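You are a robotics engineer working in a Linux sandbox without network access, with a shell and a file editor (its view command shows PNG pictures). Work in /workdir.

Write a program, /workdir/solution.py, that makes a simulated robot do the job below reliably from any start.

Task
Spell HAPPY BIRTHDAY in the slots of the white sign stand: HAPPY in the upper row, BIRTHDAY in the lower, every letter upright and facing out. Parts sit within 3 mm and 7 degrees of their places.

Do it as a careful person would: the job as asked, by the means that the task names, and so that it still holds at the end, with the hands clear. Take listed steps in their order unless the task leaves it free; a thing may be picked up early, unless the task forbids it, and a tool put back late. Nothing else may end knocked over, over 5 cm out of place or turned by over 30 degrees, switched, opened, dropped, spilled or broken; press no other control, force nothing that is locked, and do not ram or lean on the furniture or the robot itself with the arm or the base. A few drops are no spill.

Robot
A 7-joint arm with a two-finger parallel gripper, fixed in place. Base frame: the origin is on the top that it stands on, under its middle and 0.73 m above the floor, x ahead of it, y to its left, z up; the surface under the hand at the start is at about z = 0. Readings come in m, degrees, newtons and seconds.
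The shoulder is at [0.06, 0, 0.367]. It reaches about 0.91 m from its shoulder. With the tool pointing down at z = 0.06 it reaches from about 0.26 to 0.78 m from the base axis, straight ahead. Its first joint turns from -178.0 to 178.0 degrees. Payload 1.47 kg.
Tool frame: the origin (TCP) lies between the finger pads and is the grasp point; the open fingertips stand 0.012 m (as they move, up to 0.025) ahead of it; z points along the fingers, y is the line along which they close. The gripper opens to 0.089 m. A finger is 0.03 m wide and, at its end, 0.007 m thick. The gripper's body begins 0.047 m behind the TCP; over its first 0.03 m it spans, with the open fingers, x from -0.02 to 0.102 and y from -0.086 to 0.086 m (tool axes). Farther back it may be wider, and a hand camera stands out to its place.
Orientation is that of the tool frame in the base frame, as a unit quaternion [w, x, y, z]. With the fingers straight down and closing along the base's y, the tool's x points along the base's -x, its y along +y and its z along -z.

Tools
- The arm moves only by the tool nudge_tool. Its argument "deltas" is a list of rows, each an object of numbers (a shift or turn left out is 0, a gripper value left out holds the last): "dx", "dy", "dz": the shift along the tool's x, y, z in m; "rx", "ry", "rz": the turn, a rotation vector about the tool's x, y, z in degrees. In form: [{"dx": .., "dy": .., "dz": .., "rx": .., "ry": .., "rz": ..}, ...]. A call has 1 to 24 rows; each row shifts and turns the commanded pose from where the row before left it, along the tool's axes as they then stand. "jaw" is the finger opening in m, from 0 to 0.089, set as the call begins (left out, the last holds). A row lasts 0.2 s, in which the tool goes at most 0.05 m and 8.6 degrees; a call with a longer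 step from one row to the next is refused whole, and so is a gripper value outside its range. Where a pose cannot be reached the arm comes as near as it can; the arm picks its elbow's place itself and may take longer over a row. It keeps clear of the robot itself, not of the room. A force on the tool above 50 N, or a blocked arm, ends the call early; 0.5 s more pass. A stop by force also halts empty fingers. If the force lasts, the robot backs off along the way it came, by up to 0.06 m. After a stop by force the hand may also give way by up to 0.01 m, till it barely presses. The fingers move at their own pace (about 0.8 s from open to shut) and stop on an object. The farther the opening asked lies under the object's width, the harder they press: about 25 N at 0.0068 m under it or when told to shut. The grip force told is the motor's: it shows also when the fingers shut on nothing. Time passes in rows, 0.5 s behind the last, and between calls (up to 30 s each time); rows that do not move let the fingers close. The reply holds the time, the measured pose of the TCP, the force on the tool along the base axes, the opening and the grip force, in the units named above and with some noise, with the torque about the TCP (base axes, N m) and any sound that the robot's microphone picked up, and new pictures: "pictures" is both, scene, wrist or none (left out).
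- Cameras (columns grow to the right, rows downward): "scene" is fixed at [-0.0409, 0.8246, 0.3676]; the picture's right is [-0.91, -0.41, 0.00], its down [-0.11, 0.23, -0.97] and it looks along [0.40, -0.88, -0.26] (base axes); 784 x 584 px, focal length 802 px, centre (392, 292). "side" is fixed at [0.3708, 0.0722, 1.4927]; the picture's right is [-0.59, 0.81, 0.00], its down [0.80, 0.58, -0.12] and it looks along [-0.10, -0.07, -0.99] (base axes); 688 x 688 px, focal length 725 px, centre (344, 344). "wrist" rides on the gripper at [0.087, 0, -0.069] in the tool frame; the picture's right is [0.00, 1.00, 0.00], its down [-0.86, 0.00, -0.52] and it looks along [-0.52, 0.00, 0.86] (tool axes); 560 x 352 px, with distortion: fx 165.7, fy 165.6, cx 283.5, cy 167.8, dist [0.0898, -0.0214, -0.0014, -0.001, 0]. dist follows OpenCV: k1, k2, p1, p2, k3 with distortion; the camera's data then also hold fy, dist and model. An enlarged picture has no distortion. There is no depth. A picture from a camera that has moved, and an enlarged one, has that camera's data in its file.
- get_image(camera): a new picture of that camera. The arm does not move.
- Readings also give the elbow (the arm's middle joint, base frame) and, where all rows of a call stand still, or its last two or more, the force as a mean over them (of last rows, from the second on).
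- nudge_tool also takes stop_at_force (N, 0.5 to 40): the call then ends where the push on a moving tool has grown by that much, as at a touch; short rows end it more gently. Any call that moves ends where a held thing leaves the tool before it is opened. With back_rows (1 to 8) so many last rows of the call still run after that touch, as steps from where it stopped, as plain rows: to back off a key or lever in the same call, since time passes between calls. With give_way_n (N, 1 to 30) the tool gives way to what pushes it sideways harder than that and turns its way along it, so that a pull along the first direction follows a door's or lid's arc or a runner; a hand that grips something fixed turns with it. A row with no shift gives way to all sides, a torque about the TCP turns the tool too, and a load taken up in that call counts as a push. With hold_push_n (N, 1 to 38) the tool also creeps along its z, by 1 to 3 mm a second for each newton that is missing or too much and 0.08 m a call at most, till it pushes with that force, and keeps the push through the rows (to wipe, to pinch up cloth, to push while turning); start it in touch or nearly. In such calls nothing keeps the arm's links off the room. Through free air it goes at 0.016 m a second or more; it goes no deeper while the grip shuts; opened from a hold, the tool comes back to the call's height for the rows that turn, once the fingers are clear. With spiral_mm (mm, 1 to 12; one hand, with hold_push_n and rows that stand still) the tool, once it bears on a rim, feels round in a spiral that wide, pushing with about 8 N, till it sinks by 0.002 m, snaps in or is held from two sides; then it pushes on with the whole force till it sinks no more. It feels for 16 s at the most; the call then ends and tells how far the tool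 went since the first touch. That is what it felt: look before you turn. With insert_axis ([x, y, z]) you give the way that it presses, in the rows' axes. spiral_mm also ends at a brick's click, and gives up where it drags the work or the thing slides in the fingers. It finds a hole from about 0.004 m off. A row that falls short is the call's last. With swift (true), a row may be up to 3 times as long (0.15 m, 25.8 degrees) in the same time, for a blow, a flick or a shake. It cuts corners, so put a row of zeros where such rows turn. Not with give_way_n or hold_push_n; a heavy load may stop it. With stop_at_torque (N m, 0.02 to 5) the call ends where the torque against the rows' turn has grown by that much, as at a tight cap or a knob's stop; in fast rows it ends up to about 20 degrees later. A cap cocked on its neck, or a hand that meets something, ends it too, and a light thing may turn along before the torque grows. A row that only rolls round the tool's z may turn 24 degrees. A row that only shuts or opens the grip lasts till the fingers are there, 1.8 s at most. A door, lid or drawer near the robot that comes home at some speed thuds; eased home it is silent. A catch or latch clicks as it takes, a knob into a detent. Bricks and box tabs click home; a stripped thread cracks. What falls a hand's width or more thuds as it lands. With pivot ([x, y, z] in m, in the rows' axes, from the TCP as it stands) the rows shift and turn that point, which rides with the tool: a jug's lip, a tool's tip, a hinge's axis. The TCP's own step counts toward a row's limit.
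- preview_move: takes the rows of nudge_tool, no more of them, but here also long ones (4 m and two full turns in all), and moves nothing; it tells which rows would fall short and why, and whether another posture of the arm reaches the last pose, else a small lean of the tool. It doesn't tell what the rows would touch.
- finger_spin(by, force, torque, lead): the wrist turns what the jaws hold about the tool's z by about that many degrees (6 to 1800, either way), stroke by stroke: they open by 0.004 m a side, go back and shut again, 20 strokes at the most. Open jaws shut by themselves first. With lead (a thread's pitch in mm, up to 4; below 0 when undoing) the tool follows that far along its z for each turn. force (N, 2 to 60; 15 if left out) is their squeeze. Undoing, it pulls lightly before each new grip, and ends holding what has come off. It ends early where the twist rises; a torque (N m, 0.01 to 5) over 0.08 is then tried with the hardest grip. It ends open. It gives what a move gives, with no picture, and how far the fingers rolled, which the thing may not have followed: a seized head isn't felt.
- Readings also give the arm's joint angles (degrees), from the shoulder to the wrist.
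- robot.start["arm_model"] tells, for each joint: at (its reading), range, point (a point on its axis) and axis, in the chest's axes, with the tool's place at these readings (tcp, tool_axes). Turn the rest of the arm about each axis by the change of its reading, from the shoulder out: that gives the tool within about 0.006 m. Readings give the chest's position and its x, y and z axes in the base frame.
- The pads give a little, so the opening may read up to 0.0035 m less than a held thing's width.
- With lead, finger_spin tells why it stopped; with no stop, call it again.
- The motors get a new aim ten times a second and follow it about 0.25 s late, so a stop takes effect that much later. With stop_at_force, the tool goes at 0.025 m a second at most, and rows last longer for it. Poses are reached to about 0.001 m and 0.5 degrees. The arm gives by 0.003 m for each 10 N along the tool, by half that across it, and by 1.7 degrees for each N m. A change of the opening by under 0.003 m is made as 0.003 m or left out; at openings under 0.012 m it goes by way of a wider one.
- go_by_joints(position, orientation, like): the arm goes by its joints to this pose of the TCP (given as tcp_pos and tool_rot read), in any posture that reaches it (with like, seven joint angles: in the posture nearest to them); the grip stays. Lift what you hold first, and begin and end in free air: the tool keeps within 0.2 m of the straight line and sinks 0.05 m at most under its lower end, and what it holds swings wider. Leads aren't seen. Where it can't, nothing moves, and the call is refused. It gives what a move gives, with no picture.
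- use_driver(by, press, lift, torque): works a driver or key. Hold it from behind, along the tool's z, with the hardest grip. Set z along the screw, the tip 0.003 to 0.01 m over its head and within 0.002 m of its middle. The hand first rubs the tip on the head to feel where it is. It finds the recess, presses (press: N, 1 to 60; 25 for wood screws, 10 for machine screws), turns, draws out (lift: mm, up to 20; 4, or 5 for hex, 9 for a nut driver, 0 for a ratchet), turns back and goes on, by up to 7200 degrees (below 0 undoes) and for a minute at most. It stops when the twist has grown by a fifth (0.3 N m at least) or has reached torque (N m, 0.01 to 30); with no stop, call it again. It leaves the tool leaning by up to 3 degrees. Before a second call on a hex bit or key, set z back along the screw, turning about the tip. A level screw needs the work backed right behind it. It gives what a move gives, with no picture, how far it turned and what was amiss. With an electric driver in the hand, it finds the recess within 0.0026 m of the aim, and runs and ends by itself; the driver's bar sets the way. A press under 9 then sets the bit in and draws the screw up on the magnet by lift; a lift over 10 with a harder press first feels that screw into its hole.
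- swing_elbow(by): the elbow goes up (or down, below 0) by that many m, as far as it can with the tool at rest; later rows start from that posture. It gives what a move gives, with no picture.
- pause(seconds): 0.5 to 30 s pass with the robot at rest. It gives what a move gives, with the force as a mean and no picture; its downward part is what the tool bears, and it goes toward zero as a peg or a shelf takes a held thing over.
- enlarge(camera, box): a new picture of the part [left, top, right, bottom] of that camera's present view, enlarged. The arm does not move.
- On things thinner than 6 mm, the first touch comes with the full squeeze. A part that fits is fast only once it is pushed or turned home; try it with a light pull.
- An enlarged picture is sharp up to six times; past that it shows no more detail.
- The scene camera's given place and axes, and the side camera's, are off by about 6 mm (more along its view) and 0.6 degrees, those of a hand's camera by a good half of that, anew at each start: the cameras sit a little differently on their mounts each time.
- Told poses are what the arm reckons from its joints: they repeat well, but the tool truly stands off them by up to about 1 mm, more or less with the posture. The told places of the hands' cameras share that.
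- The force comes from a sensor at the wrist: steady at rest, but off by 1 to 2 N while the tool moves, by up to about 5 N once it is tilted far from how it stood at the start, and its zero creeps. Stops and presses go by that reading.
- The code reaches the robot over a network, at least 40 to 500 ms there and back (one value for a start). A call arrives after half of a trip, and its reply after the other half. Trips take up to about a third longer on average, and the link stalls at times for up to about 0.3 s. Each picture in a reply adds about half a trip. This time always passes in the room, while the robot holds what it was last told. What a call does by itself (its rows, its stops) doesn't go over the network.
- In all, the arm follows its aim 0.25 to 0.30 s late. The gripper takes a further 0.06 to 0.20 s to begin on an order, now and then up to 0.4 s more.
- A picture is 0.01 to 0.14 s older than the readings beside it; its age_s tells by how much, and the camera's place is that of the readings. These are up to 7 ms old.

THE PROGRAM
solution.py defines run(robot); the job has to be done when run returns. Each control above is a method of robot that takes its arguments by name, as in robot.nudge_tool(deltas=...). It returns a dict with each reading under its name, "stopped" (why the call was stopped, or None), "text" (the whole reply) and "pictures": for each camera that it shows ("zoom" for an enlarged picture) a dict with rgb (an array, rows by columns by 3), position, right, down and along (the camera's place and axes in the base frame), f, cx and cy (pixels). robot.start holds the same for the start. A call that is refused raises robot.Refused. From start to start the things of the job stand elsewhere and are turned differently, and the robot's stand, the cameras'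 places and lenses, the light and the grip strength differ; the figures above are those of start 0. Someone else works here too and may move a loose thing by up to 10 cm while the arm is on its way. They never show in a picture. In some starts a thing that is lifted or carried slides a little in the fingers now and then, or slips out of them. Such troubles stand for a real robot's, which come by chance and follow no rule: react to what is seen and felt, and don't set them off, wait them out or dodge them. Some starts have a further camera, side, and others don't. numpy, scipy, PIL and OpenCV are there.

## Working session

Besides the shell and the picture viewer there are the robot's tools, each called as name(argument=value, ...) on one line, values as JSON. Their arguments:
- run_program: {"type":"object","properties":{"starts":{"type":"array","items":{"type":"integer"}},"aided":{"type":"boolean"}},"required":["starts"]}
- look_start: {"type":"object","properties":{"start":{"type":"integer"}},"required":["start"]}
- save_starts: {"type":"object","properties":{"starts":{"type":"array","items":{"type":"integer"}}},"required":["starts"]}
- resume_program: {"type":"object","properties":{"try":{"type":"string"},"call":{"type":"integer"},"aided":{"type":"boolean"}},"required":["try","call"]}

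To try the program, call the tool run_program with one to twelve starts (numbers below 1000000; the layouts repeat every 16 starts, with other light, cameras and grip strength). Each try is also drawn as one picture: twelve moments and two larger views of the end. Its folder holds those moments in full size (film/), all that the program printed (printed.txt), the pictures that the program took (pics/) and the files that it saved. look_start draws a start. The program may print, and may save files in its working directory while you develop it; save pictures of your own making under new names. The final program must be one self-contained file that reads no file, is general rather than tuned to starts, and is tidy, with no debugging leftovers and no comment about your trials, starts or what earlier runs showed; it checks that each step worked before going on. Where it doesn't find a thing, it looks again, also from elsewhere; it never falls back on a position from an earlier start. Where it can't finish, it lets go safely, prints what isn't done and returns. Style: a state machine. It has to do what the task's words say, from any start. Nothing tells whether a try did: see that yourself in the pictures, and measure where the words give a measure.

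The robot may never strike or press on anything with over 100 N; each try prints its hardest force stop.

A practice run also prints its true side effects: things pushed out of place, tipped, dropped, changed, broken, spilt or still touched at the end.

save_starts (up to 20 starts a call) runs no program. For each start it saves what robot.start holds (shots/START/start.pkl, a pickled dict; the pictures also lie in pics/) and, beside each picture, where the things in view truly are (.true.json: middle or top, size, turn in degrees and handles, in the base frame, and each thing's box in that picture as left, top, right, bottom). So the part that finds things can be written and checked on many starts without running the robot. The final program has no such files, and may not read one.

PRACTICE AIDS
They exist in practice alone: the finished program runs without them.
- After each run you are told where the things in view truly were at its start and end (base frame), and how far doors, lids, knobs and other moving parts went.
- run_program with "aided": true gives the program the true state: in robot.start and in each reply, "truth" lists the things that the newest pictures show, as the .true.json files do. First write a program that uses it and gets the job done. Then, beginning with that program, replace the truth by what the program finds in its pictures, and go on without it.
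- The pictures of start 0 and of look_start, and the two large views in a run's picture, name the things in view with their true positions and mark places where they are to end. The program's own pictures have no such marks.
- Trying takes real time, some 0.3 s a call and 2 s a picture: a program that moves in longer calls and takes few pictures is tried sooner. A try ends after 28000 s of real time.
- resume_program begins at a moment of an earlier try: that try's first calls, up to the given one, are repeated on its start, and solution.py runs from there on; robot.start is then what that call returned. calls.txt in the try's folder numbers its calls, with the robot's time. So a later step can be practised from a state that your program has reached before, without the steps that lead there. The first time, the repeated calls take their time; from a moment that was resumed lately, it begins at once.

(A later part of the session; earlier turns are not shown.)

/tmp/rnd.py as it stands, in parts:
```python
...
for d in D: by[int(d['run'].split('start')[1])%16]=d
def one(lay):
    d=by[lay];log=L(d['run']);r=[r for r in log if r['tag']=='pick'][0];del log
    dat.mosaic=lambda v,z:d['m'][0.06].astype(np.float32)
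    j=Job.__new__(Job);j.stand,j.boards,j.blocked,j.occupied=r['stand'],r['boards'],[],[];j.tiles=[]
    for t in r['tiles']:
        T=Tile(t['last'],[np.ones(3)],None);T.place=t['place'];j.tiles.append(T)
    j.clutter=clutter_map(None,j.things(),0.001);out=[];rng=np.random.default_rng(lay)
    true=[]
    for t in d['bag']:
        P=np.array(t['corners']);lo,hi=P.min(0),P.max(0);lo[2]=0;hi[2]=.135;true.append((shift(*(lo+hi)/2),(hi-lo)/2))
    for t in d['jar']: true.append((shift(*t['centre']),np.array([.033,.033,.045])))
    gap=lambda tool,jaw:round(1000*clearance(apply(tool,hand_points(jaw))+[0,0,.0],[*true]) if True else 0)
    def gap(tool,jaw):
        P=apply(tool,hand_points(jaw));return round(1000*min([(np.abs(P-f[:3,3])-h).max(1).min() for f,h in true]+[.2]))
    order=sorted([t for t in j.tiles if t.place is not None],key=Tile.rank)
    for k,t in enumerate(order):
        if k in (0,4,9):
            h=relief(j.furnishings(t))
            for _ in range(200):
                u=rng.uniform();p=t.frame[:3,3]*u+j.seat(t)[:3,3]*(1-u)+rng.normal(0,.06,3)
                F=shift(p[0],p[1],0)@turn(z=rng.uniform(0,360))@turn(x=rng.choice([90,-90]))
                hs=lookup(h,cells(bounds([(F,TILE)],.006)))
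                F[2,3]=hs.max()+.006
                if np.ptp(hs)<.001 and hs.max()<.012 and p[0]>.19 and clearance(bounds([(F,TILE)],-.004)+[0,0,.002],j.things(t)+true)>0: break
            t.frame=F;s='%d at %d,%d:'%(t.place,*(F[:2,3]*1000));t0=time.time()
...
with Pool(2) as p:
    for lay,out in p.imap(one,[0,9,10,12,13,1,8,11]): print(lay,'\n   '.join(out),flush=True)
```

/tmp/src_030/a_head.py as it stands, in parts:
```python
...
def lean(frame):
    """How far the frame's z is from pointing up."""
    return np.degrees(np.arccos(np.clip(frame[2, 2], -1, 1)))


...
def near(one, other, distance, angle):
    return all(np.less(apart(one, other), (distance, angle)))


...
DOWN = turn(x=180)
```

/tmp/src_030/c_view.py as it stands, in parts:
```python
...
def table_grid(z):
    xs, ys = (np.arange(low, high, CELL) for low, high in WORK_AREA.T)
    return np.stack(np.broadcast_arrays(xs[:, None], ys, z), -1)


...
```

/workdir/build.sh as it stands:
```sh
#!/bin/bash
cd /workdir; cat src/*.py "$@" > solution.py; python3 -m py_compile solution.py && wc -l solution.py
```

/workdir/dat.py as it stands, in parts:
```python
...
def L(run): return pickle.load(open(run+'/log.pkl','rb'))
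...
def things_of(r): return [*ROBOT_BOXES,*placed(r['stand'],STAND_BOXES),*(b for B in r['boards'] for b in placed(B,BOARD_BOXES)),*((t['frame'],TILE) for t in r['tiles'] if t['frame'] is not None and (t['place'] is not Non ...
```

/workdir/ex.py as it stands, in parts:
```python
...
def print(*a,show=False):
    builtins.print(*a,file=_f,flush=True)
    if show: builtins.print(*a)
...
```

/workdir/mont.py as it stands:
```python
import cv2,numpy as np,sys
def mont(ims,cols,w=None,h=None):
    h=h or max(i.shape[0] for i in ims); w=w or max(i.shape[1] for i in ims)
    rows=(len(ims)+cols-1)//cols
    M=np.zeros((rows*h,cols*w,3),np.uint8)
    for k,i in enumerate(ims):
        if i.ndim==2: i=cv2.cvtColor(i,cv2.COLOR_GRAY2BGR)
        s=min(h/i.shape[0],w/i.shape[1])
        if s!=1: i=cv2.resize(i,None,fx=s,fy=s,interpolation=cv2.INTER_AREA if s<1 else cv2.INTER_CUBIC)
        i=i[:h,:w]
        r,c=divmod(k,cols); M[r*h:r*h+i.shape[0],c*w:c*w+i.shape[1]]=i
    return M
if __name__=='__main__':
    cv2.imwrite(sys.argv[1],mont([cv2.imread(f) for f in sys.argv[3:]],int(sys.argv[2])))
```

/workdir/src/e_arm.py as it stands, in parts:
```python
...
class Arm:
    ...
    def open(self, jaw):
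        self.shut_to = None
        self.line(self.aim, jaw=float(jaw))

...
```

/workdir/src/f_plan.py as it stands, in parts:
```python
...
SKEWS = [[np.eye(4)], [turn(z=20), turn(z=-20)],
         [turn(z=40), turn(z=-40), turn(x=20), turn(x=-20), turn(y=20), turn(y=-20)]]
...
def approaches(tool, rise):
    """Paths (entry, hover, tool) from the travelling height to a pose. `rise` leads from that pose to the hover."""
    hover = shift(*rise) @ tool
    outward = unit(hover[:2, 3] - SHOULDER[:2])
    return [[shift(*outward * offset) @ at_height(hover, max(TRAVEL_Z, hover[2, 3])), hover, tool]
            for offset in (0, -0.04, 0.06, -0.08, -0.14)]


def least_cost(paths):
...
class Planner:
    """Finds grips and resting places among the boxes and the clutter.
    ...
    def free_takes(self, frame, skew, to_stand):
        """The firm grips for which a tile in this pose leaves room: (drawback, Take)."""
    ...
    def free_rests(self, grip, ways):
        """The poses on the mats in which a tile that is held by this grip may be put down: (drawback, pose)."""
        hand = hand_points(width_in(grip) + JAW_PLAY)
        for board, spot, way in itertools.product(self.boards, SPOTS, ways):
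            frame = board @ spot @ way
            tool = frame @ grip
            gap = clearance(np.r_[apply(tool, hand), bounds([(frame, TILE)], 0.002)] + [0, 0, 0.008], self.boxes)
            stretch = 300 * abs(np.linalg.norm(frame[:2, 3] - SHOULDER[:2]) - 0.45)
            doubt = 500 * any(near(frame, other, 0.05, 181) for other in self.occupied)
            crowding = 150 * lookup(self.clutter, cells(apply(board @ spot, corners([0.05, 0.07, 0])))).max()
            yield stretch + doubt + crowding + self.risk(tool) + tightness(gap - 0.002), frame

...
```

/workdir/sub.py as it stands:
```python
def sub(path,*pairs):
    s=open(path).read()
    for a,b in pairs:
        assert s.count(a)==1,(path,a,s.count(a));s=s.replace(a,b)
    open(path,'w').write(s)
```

```bash
cd /workdir && python3 - <<'E'
from dat import *
import time
cases=[]
for run,place in (('runs/032_start84',2),('runs/032_start92',11),('runs/030_start66',None)):
    log=L(run)
    for r in log[::-1]:
        bad=[t for t in r['tiles'] if t['place'] is not None and not t['seated'] and t['frame'] is not None and t['frame'][0,3]<.2 and t['frame'][2,3]<.03]
        if bad: last=r;t=bad[0]
    cases.append(dict(run=run,stand=last['stand'],boards=last['boards'],tiles=last['tiles'],place=t['place']))
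    F=t['frame'];print(run,t['place'],F[:3,3]*1000,'long axis',F[:3,2],'normal',F[:3,1],[x['place'] for x in last['tiles'] if x['seated']])
    boxes=[b for b in things_of(last) if b[0] is not F]
    P=Planner(boxes,np.zeros(table_grid(0).shape[:2],np.float32),last['boards'])
    for skews in SKEWS:
        o=[x for s in skews for x in P.free_takes(F,s,False)]
        print(len(o),[(int(c),int(lean(k.tool@DOWN)),int(np.degrees(np.arctan2(-k.tool[1,2],-k.tool[0,2]))),least_cost(approaches(k.tool,k.rise)).__format__('.0f')) for c,k in sorted(o,key=first)[:14]])
pickle.dump(cases,open('/tmp/cases.pkl','wb'))
E
```

```text
runs/032_start84 1 [138.4  172.94   6.42] long axis [-0.69  0.73 -0.  ] normal [-0.01 -0.01 -1.  ] [np.int64(0)]
0 []
1 [(116, 46, 23, '36')]
7 [(114, 44, -5, '34'), (116, 46, 3, '28'), (165, 29, -4, '31'), (168, 31, 3, '38'), (173, 29, -4, '30'), (190, 44, -5, '38'), (211, 29, -4, '22')]
runs/032_start92 1 [ 156.42 -117.96    5.29] long axis [ 0.92 -0.39 -0.02] normal [0.02 0.01 1.  ] [np.int64(0)]
3 [(132, 30, -21, '54'), (146, 30, -21, '140'), (165, 30, -21, '46')]
7 [(132, 30, -1, '46'), (132, 30, -41, '92'), (146, 30, -1, '49'), (165, 30, -1, '44'), (174, 16, -39, '31'), (208, 30, -1, '41'), (211, 30, -41, '51')]
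14 [(132, 30, 18, '46'), (132, 28, -34, '15'), (140, 45, -62, '38'), (145, 14, -49, '43'), (148, 43, -72, '35'), (148, 45, -62, '38'), (148, 28, -34, '17'), (165, 30, 18, '47'), (165, 30, -61, '50'), (166, 35, -9, '148'), (208, 30, 18, '46'), (208, 30, -61, '47'), (242, 45, -62, '39'), (245, 28, -34, '18')]
runs/030_start66 3 [149.67  13.     5.45] long axis [ 0.73  0.68 -0.02] normal [-0.   -0.02 -1.  ] [np.int64(2), np.int64(1), np.int64(0)]
0 []
0 []
0 []
```

```bash
cd /workdir && python3 - <<'E'
from dat import *
import time
cases=[]
for run,place in (('runs/032_start84',2),('runs/032_start92',11),('runs/030_start66',3)):
    log=L(run)
    for k,r in list(enumerate(log))[::-1]:
        t=[t for t in r['tiles'] if t['place']==place][0]
        if t['frame'] is not None: last=r;break
    cases.append(dict(run=run,stand=last['stand'],boards=last['boards'],tiles=last['tiles'],place=place))
    F=t['frame'];print(run,k,place,F[:3,3]*1000,'long axis',F[:3,2],'normal',F[:3,1],[int(x['place']) for x in last['tiles'] if x['seated']])
    print('   examine idx',[i for i,r in enumerate(log) if r['tag']=='examine' and r['place']==place][-8:])
    boxes=[b for b in things_of(last) if b[0] is not F]
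    P=Planner(boxes,np.zeros(table_grid(0).shape[:2],np.float32),last['boards'])
    for skews in SKEWS:
        o=[x for s in skews for x in P.free_takes(F,s,False)]
        print(len(o),[(int(c),int(lean(k.tool@DOWN)),int(np.degrees(np.arctan2(-k.tool[1,2],-k.tool[0,2]))),least_cost(approaches(k.tool,k.rise)).__format__('.0f')) for c,k in sorted(o,key=first)[:14]])
pickle.dump(cases,open('/tmp/cases.pkl','wb'))
E
sed -n 1,60p src/d_fit.py
```

```text
runs/032_start84 205 2 [190.71  23.35   5.93] long axis [ 0.03 -1.   -0.  ] normal [ 0.01 -0.    1.  ] [4, 7, 11, 6, 1, 3, 0, 5, 10, 9, 8, 12]
   examine idx [81, 82, 83, 84, 85, 86]
0 []
0 []
0 []
runs/032_start92 343 11 [126.27 -92.21   5.01] long axis [ 0.79  0.62 -0.02] normal [-0.02 -0.01 -1.  ] [0, 5, 10, 6, 8, 12, 4, 2, 7, 9, 1, 3]
   examine idx [330, 331, 332, 333, 334, 335]
0 []
0 []
0 []
runs/030_start66 227 3 [149.67  13.     5.45] long axis [ 0.73  0.68 -0.02] normal [-0.   -0.02 -1.  ] [4, 2, 7, 11, 9, 1, 0, 5, 10, 6, 8, 12]
   examine idx [47, 48, 49]
0 []
0 []
0 []


# ---------------------------------------------------------------- the things

TILE = np.array([0.014, 0.006, 0.026])
TILE_ROUNDING = 0.0017
ROWS = (("BIRTHDAY", -0.031, 0.024), ("HAPPY", 0.030, 0.066))
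SLOT, SLOT_PITCH, SLOT_DEPTH = np.array([0.0155, 0.0075]), 0.035, 0.012
SLOTS = [(letter, shift((i - (len(word) - 1) / 2) * SLOT_PITCH, y, z))
         for word, y, z in ROWS for i, letter in enumerate(word)]
SEATS = [slot @ shift(z=TILE[2] - SLOT_DEPTH) for _, slot in SLOTS]
STAND_BOXES = [(shift(0, -0.026, 0.012), np.array([0.15, 0.028, 0.012])),
               (shift(0, 0.028, 0.033), np.array([0.15, 0.026, 0.033]))]
RACK_TOP, RACKED_Z = 0.019, 0.035
RACKS = [(shift(0, y, RACK_TOP - 0.005), np.array([0.12, 0.016, 0.005])) for y in (-0.055, 0.055)]
BOARD_BOXES = [(shift(0, -0.0265, 0.0045), np.array([0.134, 0.1385, 0.0045])), *RACKS]
POCKETS = [shift(x, y, RACKED_Z) for y in (-0.055, 0.055) for x in (-0.093, -0.031, 0.031, 0.093)]


def bounds(boxes, margin=0.0):
    return np.concatenate([apply(frame, corners(half + margin)) for frame, half in boxes])


# ---------------------------------------------------------------- finding the stand and the boards from afar


def match(layers, count, turns):
    """The best places for a pattern. A layer is a top view and its patches (middle, half size, weight)."""
    reach = np.arange(-72, 73) * CELL
    grid = np.stack(np.broadcast_arrays(reach[:, None], reach, 0), -1)
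    best = best_yaw = np.full(layers[0][0].shape, -np.inf)
    for yaw in turns:
        local, score = apply(turn(z=-yaw), grid)[..., :2], 0
        for picture, patches in layers:
            kernel = np.zeros(grid.shape[:2], np.float32)
            for middle, half, weight in patches:
                inside = np.clip((half - np.abs(local - middle[:2])) / CELL + 0.5, 0, 1).prod(-1)
                kernel += weight * inside / inside.sum()
            score = score + cv2.filter2D(picture, -1, kernel, borderType=cv2.BORDER_REPLICATE)
        best, best_yaw = np.maximum(best, score), np.where(score > best, yaw, best_yaw)
    found, places = [], table_grid(0)
    for _ in range(count):
        cell = np.unravel_index(np.argmax(best), best.shape)
        found.append((best[cell], pose(places[cell], (0, 0, best_yaw[cell]))))
        best = np.where(np.linalg.norm(places - places[cell], axis=-1) < 0.16, -np.inf, best)
    return found


def stand_candidates(views):
    """Places that show two white steps with rows of slots in them: (score, frame), best first."""
    layers = []
    for (word, y, z), (step, half) in zip(ROWS, STAND_BOXES):
        picture = mosaic(views, z)
        white = np.clip(picture[..., 2] / picture[..., 0] - 1, 0, 0.6) * np.clip(2 * picture[..., 2] - 1, 0, 1)
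        span = len(word) * SLOT_PITCH / 2
        layers.append((white, [(step[:3, 3], half[:2] - 0.002, 1.6), (np.array([0, y]), (span, 0.006), -0.8),
                               (step[:3, 3], half[:2] + 0.02, -0.5)]))
    return match(layers, 3, range(0, 360, 3))
```

```bash
cd /workdir && python3 - <<'E'
from sub import sub
sub('src/f_plan.py',
('''        """The poses on the mats in which a tile that is held by this grip may be put down: (drawback, pose)."""
''','''        """The poses on the mats in which a tile that is held by this grip may be put down: (drawback, pose).

        A board that does not lie flat is shunned: a push on it could drive out whatever props it up.
        """
'''),
('''            doubt = 500 * any(near(frame, other, 0.05, 181) for other in self.occupied)
''','''            doubt = 500 * any(near(frame, other, 0.05, 181) for other in self.occupied) + 350 * (board[2, 3] > 0.002)
'''))
E
cat > /tmp/l10.py <<'E'
src=open('/tmp/rnd.py').read()
src=src.replace("if k in (0,4,9):","if k%2==par:").replace("def one(lay):","def one(par):\n    lay=10").replace("[0,9,10,12,13,1,8,11]","[0,1]").replace("default_rng(lay)","default_rng(par)")
exec(src)
E
time python3 - < /tmp/l10.py
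```

```text
10 0 at 443,-709: take(c307 t25 g200) rest(371,-553 l0 t45 g200) direct(t0 g200) 28s
   2 at 329,-238: take(c666 t0 g121) rest(371,-553 l89 t0 g198) take(c375 t59 g42) rest(371,-553 l0 t30 g188) direct(t0 g167) 13s
   4 at 213,-130: take(c559 t29 g191) rest(477,71 l0 t59 g73) direct(t0 g46) 6s
   6 at 356,-587: take(c602 t0 g200) rest(371,-553 l89 t0 g200) take(c373 t59 g42) rest(371,-553 l0 t30 g116) direct(t0 g200) 13s
   8 at 220,-797: take(c275 t44 g200) rest(316,-682 l0 t45 g200) direct(t8 g200) 3s
   10 at 444,-391: take(c596 t14 g51) rest(316,-682 l89 t14 g200) take(c266 t29 g200) rest(316,-682 l0 t59 g200) direct(t8 g200) 12s
   12 at 495,-412: take(c603 t0 g51) rest(371,-553 l89 t0 g200) take(c373 t59 g42) rest(371,-553 l0 t30 g116) direct(t0 g200) 11s
10 1 at 198,-135: take(c777 t30 g151) rest(371,-553 l89 t30 g188) take(c373 t59 g42) rest(371,-553 l0 t30 g116) direct(t0 g200) 26s
   3 at 200,-108: take(c649 t15 g200) rest(371,-553 l89 t15 g196) take(c375 t59 g42) rest(371,-553 l0 t30 g188) direct(t0 g167) 18s
   5 at 194,-493: take(c299 t29 g200) rest(428,-730 l0 t59 g200) take(c197 t45 g200) rest(316,-682 l0 t45 g200) direct(t8 g200) 14s
   7 at 415,-202: take(c580 t44 g41) rest(477,71 l0 t45 g88) direct(t0 g43) 8s
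   9 at 247,-174: take(c287 t44 g72) rest(316,-682 l0 t45 g200) direct(t8 g200) 5s
   11 at 359,-189: take(c284 t44 g37) rest(316,-682 l0 t45 g200) direct(t8 g200) 5s
real	1m29.643s
user	2m47.235s
sys	0m0.314s
```

```bash
cd /workdir && python3 - <<'E'
from sub import sub
sub('src/f_plan.py',
('''doubt = 500 * any(near(frame, other, 0.05, 181) for other in self.occupied) + 350 * (board[2, 3] > 0.002)''',
 '''doubt = 600 * (board[2, 3] > 0.002 or any(near(frame, other, 0.05, 181) for other in self.occupied))'''))
E
time python3 - < /tmp/l10.py; grep -n "!!\|TEST DROP" runs/024_start36/log.txt runs/026_start41/log.txt runs/026_start8/log.txt | cut -c1-170 | head -40
```

```text
10 0 at 443,-709: take(c307 t25 g200) rest(371,-553 l0 t45 g200) direct(t0 g200) 29s
   2 at 329,-238: take(c666 t0 g121) rest(371,-553 l89 t0 g198) take(c375 t59 g42) rest(371,-553 l0 t30 g188) direct(t0 g167) 13s
   4 at 213,-130: take(c809 t29 g191) rest(477,71 l0 t59 g73) direct(t0 g46) 7s
   6 at 356,-587: take(c602 t0 g200) rest(371,-553 l89 t0 g200) take(c373 t59 g42) rest(371,-553 l0 t30 g116) direct(t0 g200) 13s
   8 at 220,-797: take(c275 t44 g200) rest(316,-682 l0 t45 g200) direct(t8 g200) 3s
   10 at 444,-391: take(c596 t14 g51) rest(316,-682 l89 t14 g200) take(c266 t29 g200) rest(316,-682 l0 t59 g200) direct(t8 g200) 12s
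   12 at 495,-412: take(c603 t0 g51) rest(371,-553 l89 t0 g200) take(c373 t59 g42) rest(371,-553 l0 t30 g116) direct(t0 g200) 12s
10 1 at 198,-135: take(c777 t30 g151) rest(371,-553 l89 t30 g188) take(c373 t59 g42) rest(371,-553 l0 t30 g116) direct(t0 g200) 26s
   3 at 200,-108: take(c649 t15 g200) rest(371,-553 l89 t15 g196) take(c375 t59 g42) rest(371,-553 l0 t30 g188) direct(t0 g167) 19s
   5 at 194,-493: take(c299 t29 g200) rest(428,-730 l0 t59 g200) take(c197 t45 g200) rest(316,-682 l0 t45 g200) direct(t8 g200) 14s
   7 at 415,-202: take(c605 t0 g59) rest(371,-553 l89 t0 g200) take(c373 t59 g42) rest(371,-553 l0 t30 g116) direct(t0 g200) 14s
   9 at 247,-174: take(c287 t44 g72) rest(316,-682 l0 t45 g200) direct(t8 g200) 6s
   11 at 359,-189: take(c284 t44 g37) rest(316,-682 l0 t45 g200) direct(t8 g200) 6s
runs/024_start36/log.txt:26:  !! 57 carry 0 Dropped the tile has slipped out of the fingers [ 0.44 -0.57  0.23]
runs/026_start41/log.txt:24:50 TEST DROP 0 [ 0.37 -0.57  0.19]
runs/026_start41/log.txt:68:  !! 142 insert 1 Setback the slot of the I is not where it was thought to be [ 0.39 -0.35  0.13]
runs/026_start41/log.txt:114:244 TEST DROP 3 [ 0.33 -0.11  0.19]
runs/026_start41/log.txt:183:461 TEST DROP 4 [ 0.42 -0.1   0.19]
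runs/026_start41/log.txt:223:  !! 557 insert 5 Setback the slot of the D is not where it was thought to be [ 0.44 -0.24  0.13]
runs/026_start41/log.txt:276:670 TEST DROP 8 [ 0.28 -0.44  0.19]
runs/026_start41/log.txt:301:  !! 744 carry 8 Dropped the tile has slipped out of the fingers [ 0.4  -0.14  0.19]
runs/026_start41/log.txt:362:  !! 894 carry 11 Dropped the tile has slipped out of the fingers [ 0.44 -0.15  0.19]
runs/026_start8/log.txt:103:  !! 238 insert 4 Setback the slot of the H is not where it was thought to be [0.26 0.31 0.13]
runs/026_start8/log.txt:132:315 TEST DROP 5 [0.17 0.23 0.19]
runs/026_start8/log.txt:145:  !! 375 pick 5 Setback the D was not gripped [0.12 0.24 0.04]
runs/026_start8/log.txt:212:706 TEST DROP 7 [0.27 0.42 0.19]
runs/026_start8/log.txt:293:  !! 918 make_room 5 Setback there is no room to grip the D [ 0.47 -0.1   0.19]
runs/026_start8/log.txt:376:  !! 1102 insert 9 Setback the slot of the A is not where it was thought to be [0.25 0.32 0.18]
runs/026_start8/log.txt:484:1647 TEST DROP 10 [0.29 0.26 0.19]
runs/026_start8/log.txt:498:  !! 1701 put_down 10 Blocked the way down is blocked [ 0.47 -0.09  0.12]
runs/026_start8/log.txt:506:  !! 1708 put_down 10 Blocked the way down is blocked [ 0.46 -0.13  0.12]
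runs/026_start8/log.txt:514:  !! 1713 put_down 10 Blocked the way down is blocked [ 0.47 -0.13  0.12]
runs/026_start8/log.txt:522:  !! 1718 put_down 10 Blocked the way down is blocked [ 0.49 -0.14  0.11]
runs/026_start8/log.txt:530:  !! 1726 put_down 10 Blocked the way down is blocked [ 0.49 -0.08  0.11]
runs/026_start8/log.txt:558:1764 TEST DROP 12 [0.33 0.04 0.19]
runs/026_start8/log.txt:572:  !! 1817 put_down 12 Dropped the tile has slipped out of the fingers [ 0.47 -0.09  0.09]
runs/026_start8/log.txt:606:  !! 1947 put_down 10 Dropped the tile has slipped out of the fingers [ 0.47 -0.09  0.09]
real	1m33.304s
user	2m58.963s
sys	0m0.229s
```

```bash
cd /workdir && sed -n 20,50p runs/024_start36/log.txt | cut -c1-170; cat runs/024_start36/printed.txt | tail -8; tail -25 runs/026_start41/log.txt | cut -c1-150; cat runs/026_start41/printed.txt | tail -5
```

```text
    fit 20 letter 4 sup 0.90 moved [ 2.2 -0.2 -0.4  1.6 -0.1 -1.1] vs truth [-0.3 -0.2 -0.4  1.6 -0.1 -1.1] 0
47 t 84.5 CHOOSE None [ 75. -16. -13. 158. 149. -34.  87.]
47 t 84.5 PICK 0 [ 75. -16. -13. 158. 149. -34.  87.]
    fit 21 letter 1 sup 0.94 moved [-0.   0.1  0.3 -0.6 -1.1  0.7] vs truth [-0.  -0.6  0.2  0.4 -1.4  0.4] 0
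55 t 112.5 CARRY 0 [ -57.   44.   -0.   79.   -5.   50. -143.]
    57 go_by_joints the held thing left the tool; the commanded pose is now the measured one [0.4397, -0.5652, 0.226] F [0.1, 0.2, 1.5] T [-0.04, -0.01, 0.0] 0.0048
  !! 57 carry 0 Dropped the tile has slipped out of the fingers [ 0.44 -0.57  0.23]
end 57 114.6 0 []
  !! 57 carry 0 Dropped the tile has slipped out of the fingers [ 0.44 -0.57  0.23]
CARRY: the tile has slipped out of the fingers
end 57 114.6 0 []
1530 t 3196.8 CARRY 12 [-65.   7.   3. 134.   0.  40.  28.]
1532 t 3200.1 INSERT 12 [-29.   8.   0. 135.  -0.  37. -38.]
    fit 620 letter 1 sup 1.00 moved [-0.3  0.3 -0.2 -0.  -2.4  0. ] vs truth [ 0.2  0.5  1.4 -0.1 -2.3 -0.1] 1
    fit 621 sign 1 sup 1.00 moved [ 0.2 -0.5  1.1 -0.1  0.  -0. ] vs truth [ 0.1 -0.5  1.1 -0.1  0.   0.9] 0
    1536 nudge_tool None [0.4431, -0.2088, 0.1126] F [0.3, -1.3, 0.2] T [0.18, -0.01, -0.02] 0.0121
    1537 nudge_tool None [0.4437, -0.2089, 0.1052] F [-0.1, -1.2, 0.3] T [0.18, 0.0, -0.02] 0.0121
1539 t 3211.5 CHECK 12 [-28.   9.  -0. 133.  -2.  40. -36.]
    fit 622 letter 1 sup 0.91 moved [ 0.9 -0.1  1.7  0.7 -0.6 -0.2] vs truth [ 0.9  0.   1.7  0.7 -0.6 -0.2] 0
1541 t 3212.8 CHOOSE 12 [-28.   6.  -0. 135.  -0.  39. -38.]
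1541 t 3212.8 INSPECT 12 [-28.   6.  -0. 135.  -0.  39. -38.]
    fit 626 sign 4 sup 0.97 moved [-0.1  0.4  0.   0.   0.  -0.1] vs truth [ 0.  -0.2  0.   0.   0.   0.8] 0
    fit 626 letter 4 sup 0.91 moved [ 0.3 -0.3  0.  -1.4  0.1  0.7] vs truth [-0.   0.1  0.  -1.4  0.1  0.5] 0
    fit 626 letter 4 sup 0.91 moved [-0.5 -0.  -0.   0.4 -0.1 -0.4] vs truth [ 0.2  0.2 -0.   0.4 -0.1 -0.6] 0
    fit 626 letter 4 sup 0.94 moved [ 0.6  0.7 -0.5  0.8 -0.4 -0.4] vs truth [ 0.9  1.9 -0.5  0.8 -0.4 -0.6] 0
    fit 626 letter 4 sup 0.94 moved [ 0.1  0.2  0.3  0.4 -0.3  2.1] vs truth [-0.3  0.7  0.3  0.4 -0.3  1.9] 0
    fit 626 letter 4 sup 0.93 moved [ 0.1  0.2  0.1  0.1  0.2 -0.2] vs truth [ 0.2 -0.5  0.1  0.1  0.2  0.6] 0
    fit 626 letter 4 sup 0.96 moved [-0.1 -0.6  0.2 -0.4 -0.   0.4] vs truth [ 0.1 -0.3  0.2 -0.4 -0.   0.2] 0
    fit 626 letter 4 sup 0.98 moved [-0.1 -0.2  0.   0.2  0.3  0.6] vs truth [ 0.4 -0.9  0.   0.2  0.3  0.4] 0
    fit 626 letter 4 sup 0.89 moved [-0.  -0.4 -0.1 -0.2 -0.3  0.5] vs truth [ 0.3  0.8 -0.1 -0.2 -0.3  0.3] 0
    fit 626 letter 4 sup 0.93 moved [-0.4 -0.3 -0.2  0.5 -0.  -0.3] vs truth [-0.4  0.2 -0.2  0.5 -0.   0.5] 0
    fit 626 letter 4 sup 0.94 moved [ 0.7 -0.  -0.2 -0.1 -0.5 -0.1] vs truth [ 0.5  1.3 -0.2 -0.1 -0.5  0.7] 0
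    fit 626 letter 4 sup 0.92 moved [-0.1  0.1 -0.   0.8  0.2  1.2] vs truth [-0.3 -0.4 -0.   0.8  0.2  1. ] 0
    fit 626 letter 4 sup 0.88 moved [ 0.2 -0.  -0.3 -0.1 -0.2 -0.2] vs truth [ 0.1  0.3 -0.3 -0.1 -0.2 -0.4] 0
1549 t 3225.8 FINISH 12 [-46.  11.   0. 123.   6.  53.  31.]
end 1549 3225.8 12 [2, 9, 1, 1, 1, 1, 1, 2]
801 TEST MOVE board 9 [49.7 -5.1  0.   0.   0.  12.1]
  !! 894 carry 11 Dropped the tile has slipped out of the fingers [ 0.44 -0.15  0.19]
CARRY: the tile has slipped out of the fingers
Not done: the P, letter 4 of HAPPY, is not known to be in its slot.
end 1549 3225.8 12 [2, 9, 1, 1, 1, 1, 1, 2]
```

```bash
cd /workdir && sed -n 60,270p src/d_fit.py; cat src/d_read.py; ./build.sh; awk 'length>120' solution.py; python3 -m pyflakes solution.py 2>&1 | head; grep -n -i "open(\|pickle\|truth\|DEV\|runs/\|start [0-9]" solution.py
```

```text
def board_candidates(views):
    """Places that show two light racks on a dark board: (score, frame), best first."""
    dark = np.clip((0.9 - mosaic(views, RACK_TOP)[..., 0]) / 0.25, 0, 1)
    patches = [(rack[:3, 3], half[:2] - 0.002, -0.5) for rack, half in RACKS]
    patches += [(np.array([0, y]), (0.13, 0.01), 0.22) for y in (-0.14, -0.088, -0.022, 0.022, 0.088)]
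    patches += [(np.array([0, 0.135]), (0.13, 0.01), -0.1)]
    patches += [(np.array([x, 0]), (0.008, 0.1), -0.15) for x in (-0.152, 0.152)]
    return match([(dark, patches)], 4, range(0, 360, 2))


# ---------------------------------------------------------------- fitting models to edges

PROFILE_STEP = 0.5


def likeness(colours, colour):
    """From 0 to 1: how well colours could be the given one under other light."""
    colours, colour = colours + 12, colour + 12
    angle = np.degrees(np.arccos(np.clip(unit(colours) @ unit(colour), -1, 1)))
    brightness = np.log(np.linalg.norm(colours, axis=-1) / np.linalg.norm(colour))
    return np.exp(-0.5 * (angle / 7) ** 2 - 0.5 * (brightness / 0.6) ** 2)


def ahead(profiles, pixels):
    """The profiles read that many pixels farther inward."""
    count = profiles.shape[1]
    return profiles[:, np.clip(np.arange(count) + round(pixels / PROFILE_STEP), 0, count - 1)]


def rectangle(frame, half, spacing, bright):
    """Edge samples (point, direction, way to the brighter side) of a rectangle that is bright (1) or dark (-1)."""
    samples = []
    for axis, side in itertools.product((0, 1), (1, -1)):
        along, out = np.eye(3)[axis], side * np.eye(3)[1 - axis]
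        for step in np.linspace(-1, 1, int(2 * half[axis] / spacing) + 2) * (half[axis] - 0.003):
            samples.append([apply(frame, along * step + out * half[1 - axis]), along, -bright * out])
    return samples


class StandModel:
    """The rims of the slots and the borders of the two steps."""

    samples = np.array([sample for _, slot in SLOTS for sample in rectangle(slot, SLOT, 0.007, -1)]
                       + [sample for step, half in STAND_BOXES
                          for sample in rectangle(step @ shift(z=half[2]), half, 0.014, 1)
                          if sample[0][2] > 0.05 or sample[0][1] < 0.0])

    def __init__(self, seats=()):
        self.boxes = grown(STAND_BOXES, -0.0005) + [(seat, TILE + 0.0005) for seat in seats]

    def edges(self, eye):
        return self.samples

    @staticmethod
    def strength(profiles):
        blue = profiles[..., 2]
        white = np.clip(4 * ahead(blue / (profiles.max(-1) + 1), 2.5) - 2.4, 0, 1)
        return np.maximum(ahead(blue, 1) - ahead(blue, -1), 0) * white / 25


class BlockModel:
    """The outline and the creases of a block with rounded edges whose faces show the given colours."""

    boxes = []

    def __init__(self, palette, half=TILE, rounding=TILE_ROUNDING):
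        self.palette, self.half, self.rounding = palette, half, rounding

    def edges(self, eye):
        core, samples = self.half - self.rounding, []
        for axis, one, other in itertools.product(range(3), (1, -1), (1, -1)):
            along, front, side = np.roll(np.eye(3), -axis, 0) * [[1], [one], [other]]
            middle = (front + side) * core
            least, most = sorted(((eye - middle) @ front, (eye - middle) @ side))
            if least < self.rounding < most:
                out, count = unit(np.cross(along, eye - middle)), 7 + int(core[axis] / 0.005)
                out *= np.sign(out @ middle)
            elif least > 0.3 * most > 0:
                out, count = unit(front + side), 4
            else:
                continue
            for step in np.linspace(-1, 1, count) * (core[axis] - 0.001):
                samples.append([middle + along * step + out * self.rounding, along, -out])
        return np.array(samples)

    def strength(self, profiles):
        like = np.max([likeness(profiles, colour) for colour in self.palette], axis=0)
        inside, outside = ahead(like, 3), ahead(like, -3)
        contrast = np.linalg.norm(ahead(profiles, 1) - ahead(profiles, -1), axis=-1)
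        return contrast * np.minimum(2 * inside, 1) * np.clip(0.7 + 2 * (inside - outside), 0.1, 1) / 20


def edge_profiles(views, model, frame, mount_change, steps, boxes):
    """For each visible edge sample: the edge strength along its normal, and how the parameters move it there."""
    moves = [pose(step[:3], step[3:6]) for step in np.diag(steps)[:, :6]]
    mount_moves = [pose(step[:3], step[3:]) for step in np.diag(steps)[:, 6:]]
    found = []
    for view in views:
        def pixels(points, move=np.eye(4), mount_move=np.eye(4)):
            camera = view.camera @ mount_change @ mount_move
            return view.project(apply(view.camera @ inv(camera) @ frame @ move, points))

        samples = model.edges(apply(inv(frame), view.eye))
        seen = view.shows(apply(frame, samples[:, 0]), [*placed(frame, model.boxes), *boxes], border=8)
        points, along, inward = samples[seen].transpose(1, 0, 2)
        here = pixels(points)
        normal = unit(pixels(points + 1e-4 * along) - here)[:, ::-1] * [1, -1]
        normal *= np.sign(((pixels(points + 1e-4 * inward) - here) * normal).sum(1, keepdims=True))
        slope = np.stack([((pixels(points, *pair) - here) * normal).sum(1) for pair in zip(moves, mount_moves)], 1)
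        found.append((view, here, normal, slope))
    return found


def search_step(strength, offsets, slope, state, share, dice):
    """The parameter step that lays the most samples on edges, found by ever narrower random draws."""
    mean, scatter = np.zeros(len(state)), np.eye(len(state)) * share
    blur = max(np.median(np.linalg.norm(slope, axis=1)) * share / 2, 1.0)
    for _ in range(7):
        width = int(blur / PROFILE_STEP) * 2 + 1
        soft = cv2.dilate(np.tanh(strength).astype(np.float32), np.ones((1, width), np.uint8))
        soft = gaussian_filter1d(soft, width / 4, axis=1)
        steps = mean + dice.normal(0, 1, (1200, len(state))) @ scatter
        index = np.clip(np.rint((steps @ slope.T - offsets[0]) / PROFILE_STEP).astype(int), 0, len(offsets) - 1)
        score = soft[np.arange(len(slope)), index].mean(1) - 0.004 * ((state + steps) ** 2).sum(1)
        elite = steps[np.argsort(-score)[:60]]
        mean = elite.mean(0)
        scatter = 1.3 * np.linalg.cholesky(np.cov(elite.T) + 1e-8 * np.eye(len(state))).T
        blur = max(blur * 0.6, 0.5)
    return mean


def polish_step(strength, offsets, slope, state):
    """The parameter step that lays the samples on their nearest edges, and the share that then lie on one."""
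    rows = np.arange(len(slope))
    peak = np.clip((strength * np.exp(-0.5 * (offsets / 2.5) ** 2)).argmax(1), 2, len(offsets) - 3)
    for _ in range(2):
        peak = np.clip(peak + np.sign(strength[rows, peak + 1] - strength[rows, peak - 1]).astype(int), 2,
                       len(offsets) - 3)
    around = peak[:, None] + np.arange(-2, 3)
    top = strength[rows[:, None], around]
    mass = top - top.min(1, keepdims=True) + 1e-9
    error, trust = (mass * offsets[around]).sum(1) / mass.sum(1), np.minimum(top.max(1), 1)
    step = np.zeros(len(state))
    for _ in range(8):
        weight = 3 * trust / (1 + ((error - slope @ step) / 0.8) ** 2)
        step = np.linalg.solve(slope.T @ (slope * weight[:, None]) + np.eye(len(state)),
                               slope.T @ (weight * error) - state)
    return step, np.mean((np.abs(error - slope @ step) < 1.5) & (trust > 0.3))


def fit(views, model, frame, spread, boxes=(), mount_spread=(0,) * 6):
    """Move a frame until its model's edges lie on those in the views.

    `spread` and `mount_spread` tell how far off the frame and the camera's mount may be, as shifts and turns.
    Returns the frame, the share of the visible samples that lie on an edge, and the change of the mount.
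    """
    spread, state, dice = np.array([*spread, *mount_spread], float), np.zeros(12), np.random.default_rng(0)
    support = 0.0

    def frames():
        change = state * spread
        return frame @ pose(change[:3], change[3:6]), pose(change[6:9], change[9:])

    for share in (1.0, 0.3, 0, 0, 0):
        found = edge_profiles(views, model, *frames(), 0.01 * spread, boxes)
        slope = 100 * np.concatenate([entry[3] for entry in found])
        if len(slope) < 12:
            return frame, 0.0, np.eye(4)
        reach = np.clip(np.ceil(3 * share * np.linalg.norm(slope, axis=1).max()), 8, 150)
        offsets = np.arange(-reach, reach + 0.1, PROFILE_STEP)
        strength = model.strength(np.concatenate([
            lookup(view.image, here[:, None] + normal[:, None] * offsets[:, None]) for view, here, normal, _ in found]))
        if share:
            state = state + search_step(strength, offsets, slope, state, share, dice)
        else:
            step, support = polish_step(strength, offsets, slope, state)
            state = state + step
    return frames()[0], support, frames()[1]


def face_points(half, spacing):
    """Points on the six faces of a block, and the faces' normals there."""
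    points, normals = [], []
    for axis, side in itertools.product(range(3), (1, -1)):
        counts = [1 if i == axis else int(round(2 * half[i] / spacing)) for i in range(3)]
        face = (np.indices(counts).reshape(3, -1).T + 0.5) / counts * 2 - 1
        face[:, axis] = side
        points.append(face * half)
        normals.append(np.tile(side * np.eye(3)[axis], (len(face), 1)))
    return np.concatenate(points), np.concatenate(normals)


def palette_at(views, frame, boxes=()):
    """The main colour of each face that a tile at this pose would show, the largest in the picture first."""
    points, normals = face_points(TILE, 0.002)
    faces = []
    for view, normal in itertools.product(views, np.r_[np.eye(3), -np.eye(3)]):
        facing = unit(apply(inv(frame), view.eye)) @ normal
        shown = apply(frame, points[normals @ normal > 0.5])
        colours = view.colours(shown[view.shows(shown, boxes)]) if facing > 0.3 else []
        if len(colours) >= 20:
            like = max((likeness(colours, choice) for choice in colours[::len(colours) // 12]), key=np.sum)
            faces.append((facing * like.sum(), np.median(colours[like > 0.5], axis=0)))
    return [colour for _, colour in sorted(faces, key=lambda face: -face[0])]


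# ---------------------------------------------------------------- reading letters

# The strokes of the capitals, as runs of points "xy" on a grid from 0 to 8, y down.
STROKES = {
    "A": "08 20, 88 60, 36 56, 40 41", "B": "00 08, 00 60 81 83 64 04, 08 68 87 85 64 04",
    "C": "82 81 60 20 01 07 28 68 87", "D": "00 08, 00 60 81 87 68 08", "E": "10 18, 10 70, 18 78, 14 74",
    "F": "10 18, 10 70, 14 74", "G": "81 60 20 01 07 28 88 85 75", "H": "00 08, 80 88, 04 84", "I": "40 48",
    "J": "80 87 68 28 07 06", "K": "00 08, 80 34 88", "L": "10 18, 18 78", "M": "00 08, 80 88, 10 48 70",
    "N": "00 08, 80 88, 00 88", "O": "40 20 01 07 28 68 87 81 60 40", "P": "00 08, 00 60 81 83 64 04",
    "Q": "89 58 87 81 60 20 01 07 28 58", "R": "00 08, 00 60 81 83 64 04, 04 64 85 88",
    "S": "81 60 20 01 02 86 87 68 28 07", "T": "10 70, 40 48", "U": "00 07 28 68 87 80", "V": "00 48, 80 48",
    "W": "00 28, 28 40, 40 68, 68 80", "X": "00 88, 80 08", "Y": "00 45 48, 80 45 48", "Z": "00 80, 80 08, 08 88"}
# The grid's steps across and down, and the width of the strokes, for the letters that differ from the rest.
BUILDS = {"A": (6.8, 16.5, 26), "M": (9.7, 13.5, 26), "W": (9.7, 13.5, 24), "T": (6.4, 16, 30)}
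USUAL_BUILD = (5.8, 16, 29)
# Where a tile bears its letter: a frame with x to the right, y down and z into the face, and the letter's height.
PRINTS = [(shift(0, -TILE[1], 0.0055) @ turn(x=-90), 0.030), (shift(z=TILE[2]) @ turn(x=180), 0.0095)]
# The turns that leave a tile's shape as it was.
SYMMETRIES = [np.eye(4), turn(z=180), turn(x=180), turn(y=180)]
GLYPH_HEIGHT = 40


def details(ink):
    """A picture of ink without its finest grain and its broad shading."""
    return cv2.GaussianBlur(ink, (0, 0), 0.5) - 0.85 * cv2.GaussianBlur(ink, (0, 0), 2.5)


def glyph(letter, stretch):
    """A bold, narrow capital with a small margin."""
    across, down, pen = BUILDS.get(letter, USUAL_BUILD)
    runs = [(np.array([[int(digit) for digit in point] for point in run.split()]) - 4) * [across, down * stretch]
            + [55.5, 91.5] for run in STROKES[letter].split(",")]
    top, bottom = np.rint(91.5 + np.array([-1, 1]) * (4 * down * stretch + pen / 2)).astype(int)
    left, right = np.rint(np.percentile(np.concatenate(runs)[:, 0], (0, 100)) + [-pen / 2, pen / 2]).astype(int)
    ink, box = np.zeros((2, 184, 112), np.float32)
    for run in runs:
        run[[0, -1]] += 10 * unit(run[[0, -1]] - run[[1, -2]])
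        cv2.polylines(ink, [np.rint(run).astype(np.int32)], False, 1, pen)
    box[top:bottom + 1, left:right + 1] = 1
    return details(cv2.GaussianBlur(cv2.resize(ink * box, None, fx=0.25, fy=0.25, interpolation=cv2.INTER_AREA),
                                    (0, 0), 0.7))


GLYPHS = {letter: [glyph(letter, stretch) for stretch in (0.95, 1, 1.05)] for letter in STROKES}


def peak(values):
    """The highest value on or between the cells."""
    return cv2.resize(values, None, fx=5, fy=5, interpolation=cv2.INTER_LANCZOS4).max()


def read_print(views, frame, height, boxes):
    """For each letter, how strongly the sharpest view speaks for (above 0) or against it being at this place."""
    down, across = np.meshgrid(np.arange(-27.5, 28), np.arange(-17.5, 18), indexing="ij")
    points = apply(frame, np.stack([across, down, 0 * down], -1) * height / GLYPH_HEIGHT)
    best, sharpness = None, 0
    for view in views:
        eye = apply(inv(frame), view.eye)
        facing = -unit(eye)[2]
        pixels = view.focal * height * facing / np.linalg.norm(eye)
        if facing > 0.3 and pixels > sharpness and view.shows(points[7:-7:3, 6:-6:3], boxes).mean() > 0.9:
            best, sharpness = view, pixels
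    if best is None:
        return np.zeros(len(GLYPHS))
    patch = best.colours(points)
    ground = np.median(np.concatenate([patch[8:-8, 1:5], patch[8:-8, -5:-1]], 1), axis=(0, 1))
    ink = np.linalg.norm(patch - ground, axis=-1).astype(np.float32)
    inked = min(ink[8:-8, 7:-7].std() / (6 + 0.06 * np.linalg.norm(ground)), 1)
    ink = details(ink)
    alike = np.array([max(peak(cv2.matchTemplate(ink, shape, cv2.TM_CCOEFF_NORMED)) for shape in shapes)
                      for shapes in GLYPHS.values()])
    return (alike * inked - 0.5) * min(sharpness / 40, 1)


def read_tile(views, frame, boxes, turns=SYMMETRIES):
    """For each letter: how well it suits the tile at this pose, and the pose with the front and top that it implies."""
    scores = np.array([sum(read_print(views, frame @ flip @ place, height, boxes) for place, height in PRINTS)
                       for flip in turns])
    return {letter: (column.max(), frame @ turns[column.argmax()]) for letter, column in zip(GLYPHS, scores.T)}


def lead(reading, letter):
    """By how much a letter suits a tile better than any other."""
    return reading[letter][0] - max(score for other, (score, _) in reading.items() if other != letter)
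1815 solution.py
python3.13: No module named pyflakes
949:    def open(self, jaw):
961:        self.open(min(self.jaw + JAW_PLAY, JAW_MAX))
1525:        self.arm.open(JAW_MAX)
1656:            arm.open(take.jaw)
```

```bash
cd /workdir && cp solution.py v/solution_033.py
```

```text
(no output)
```

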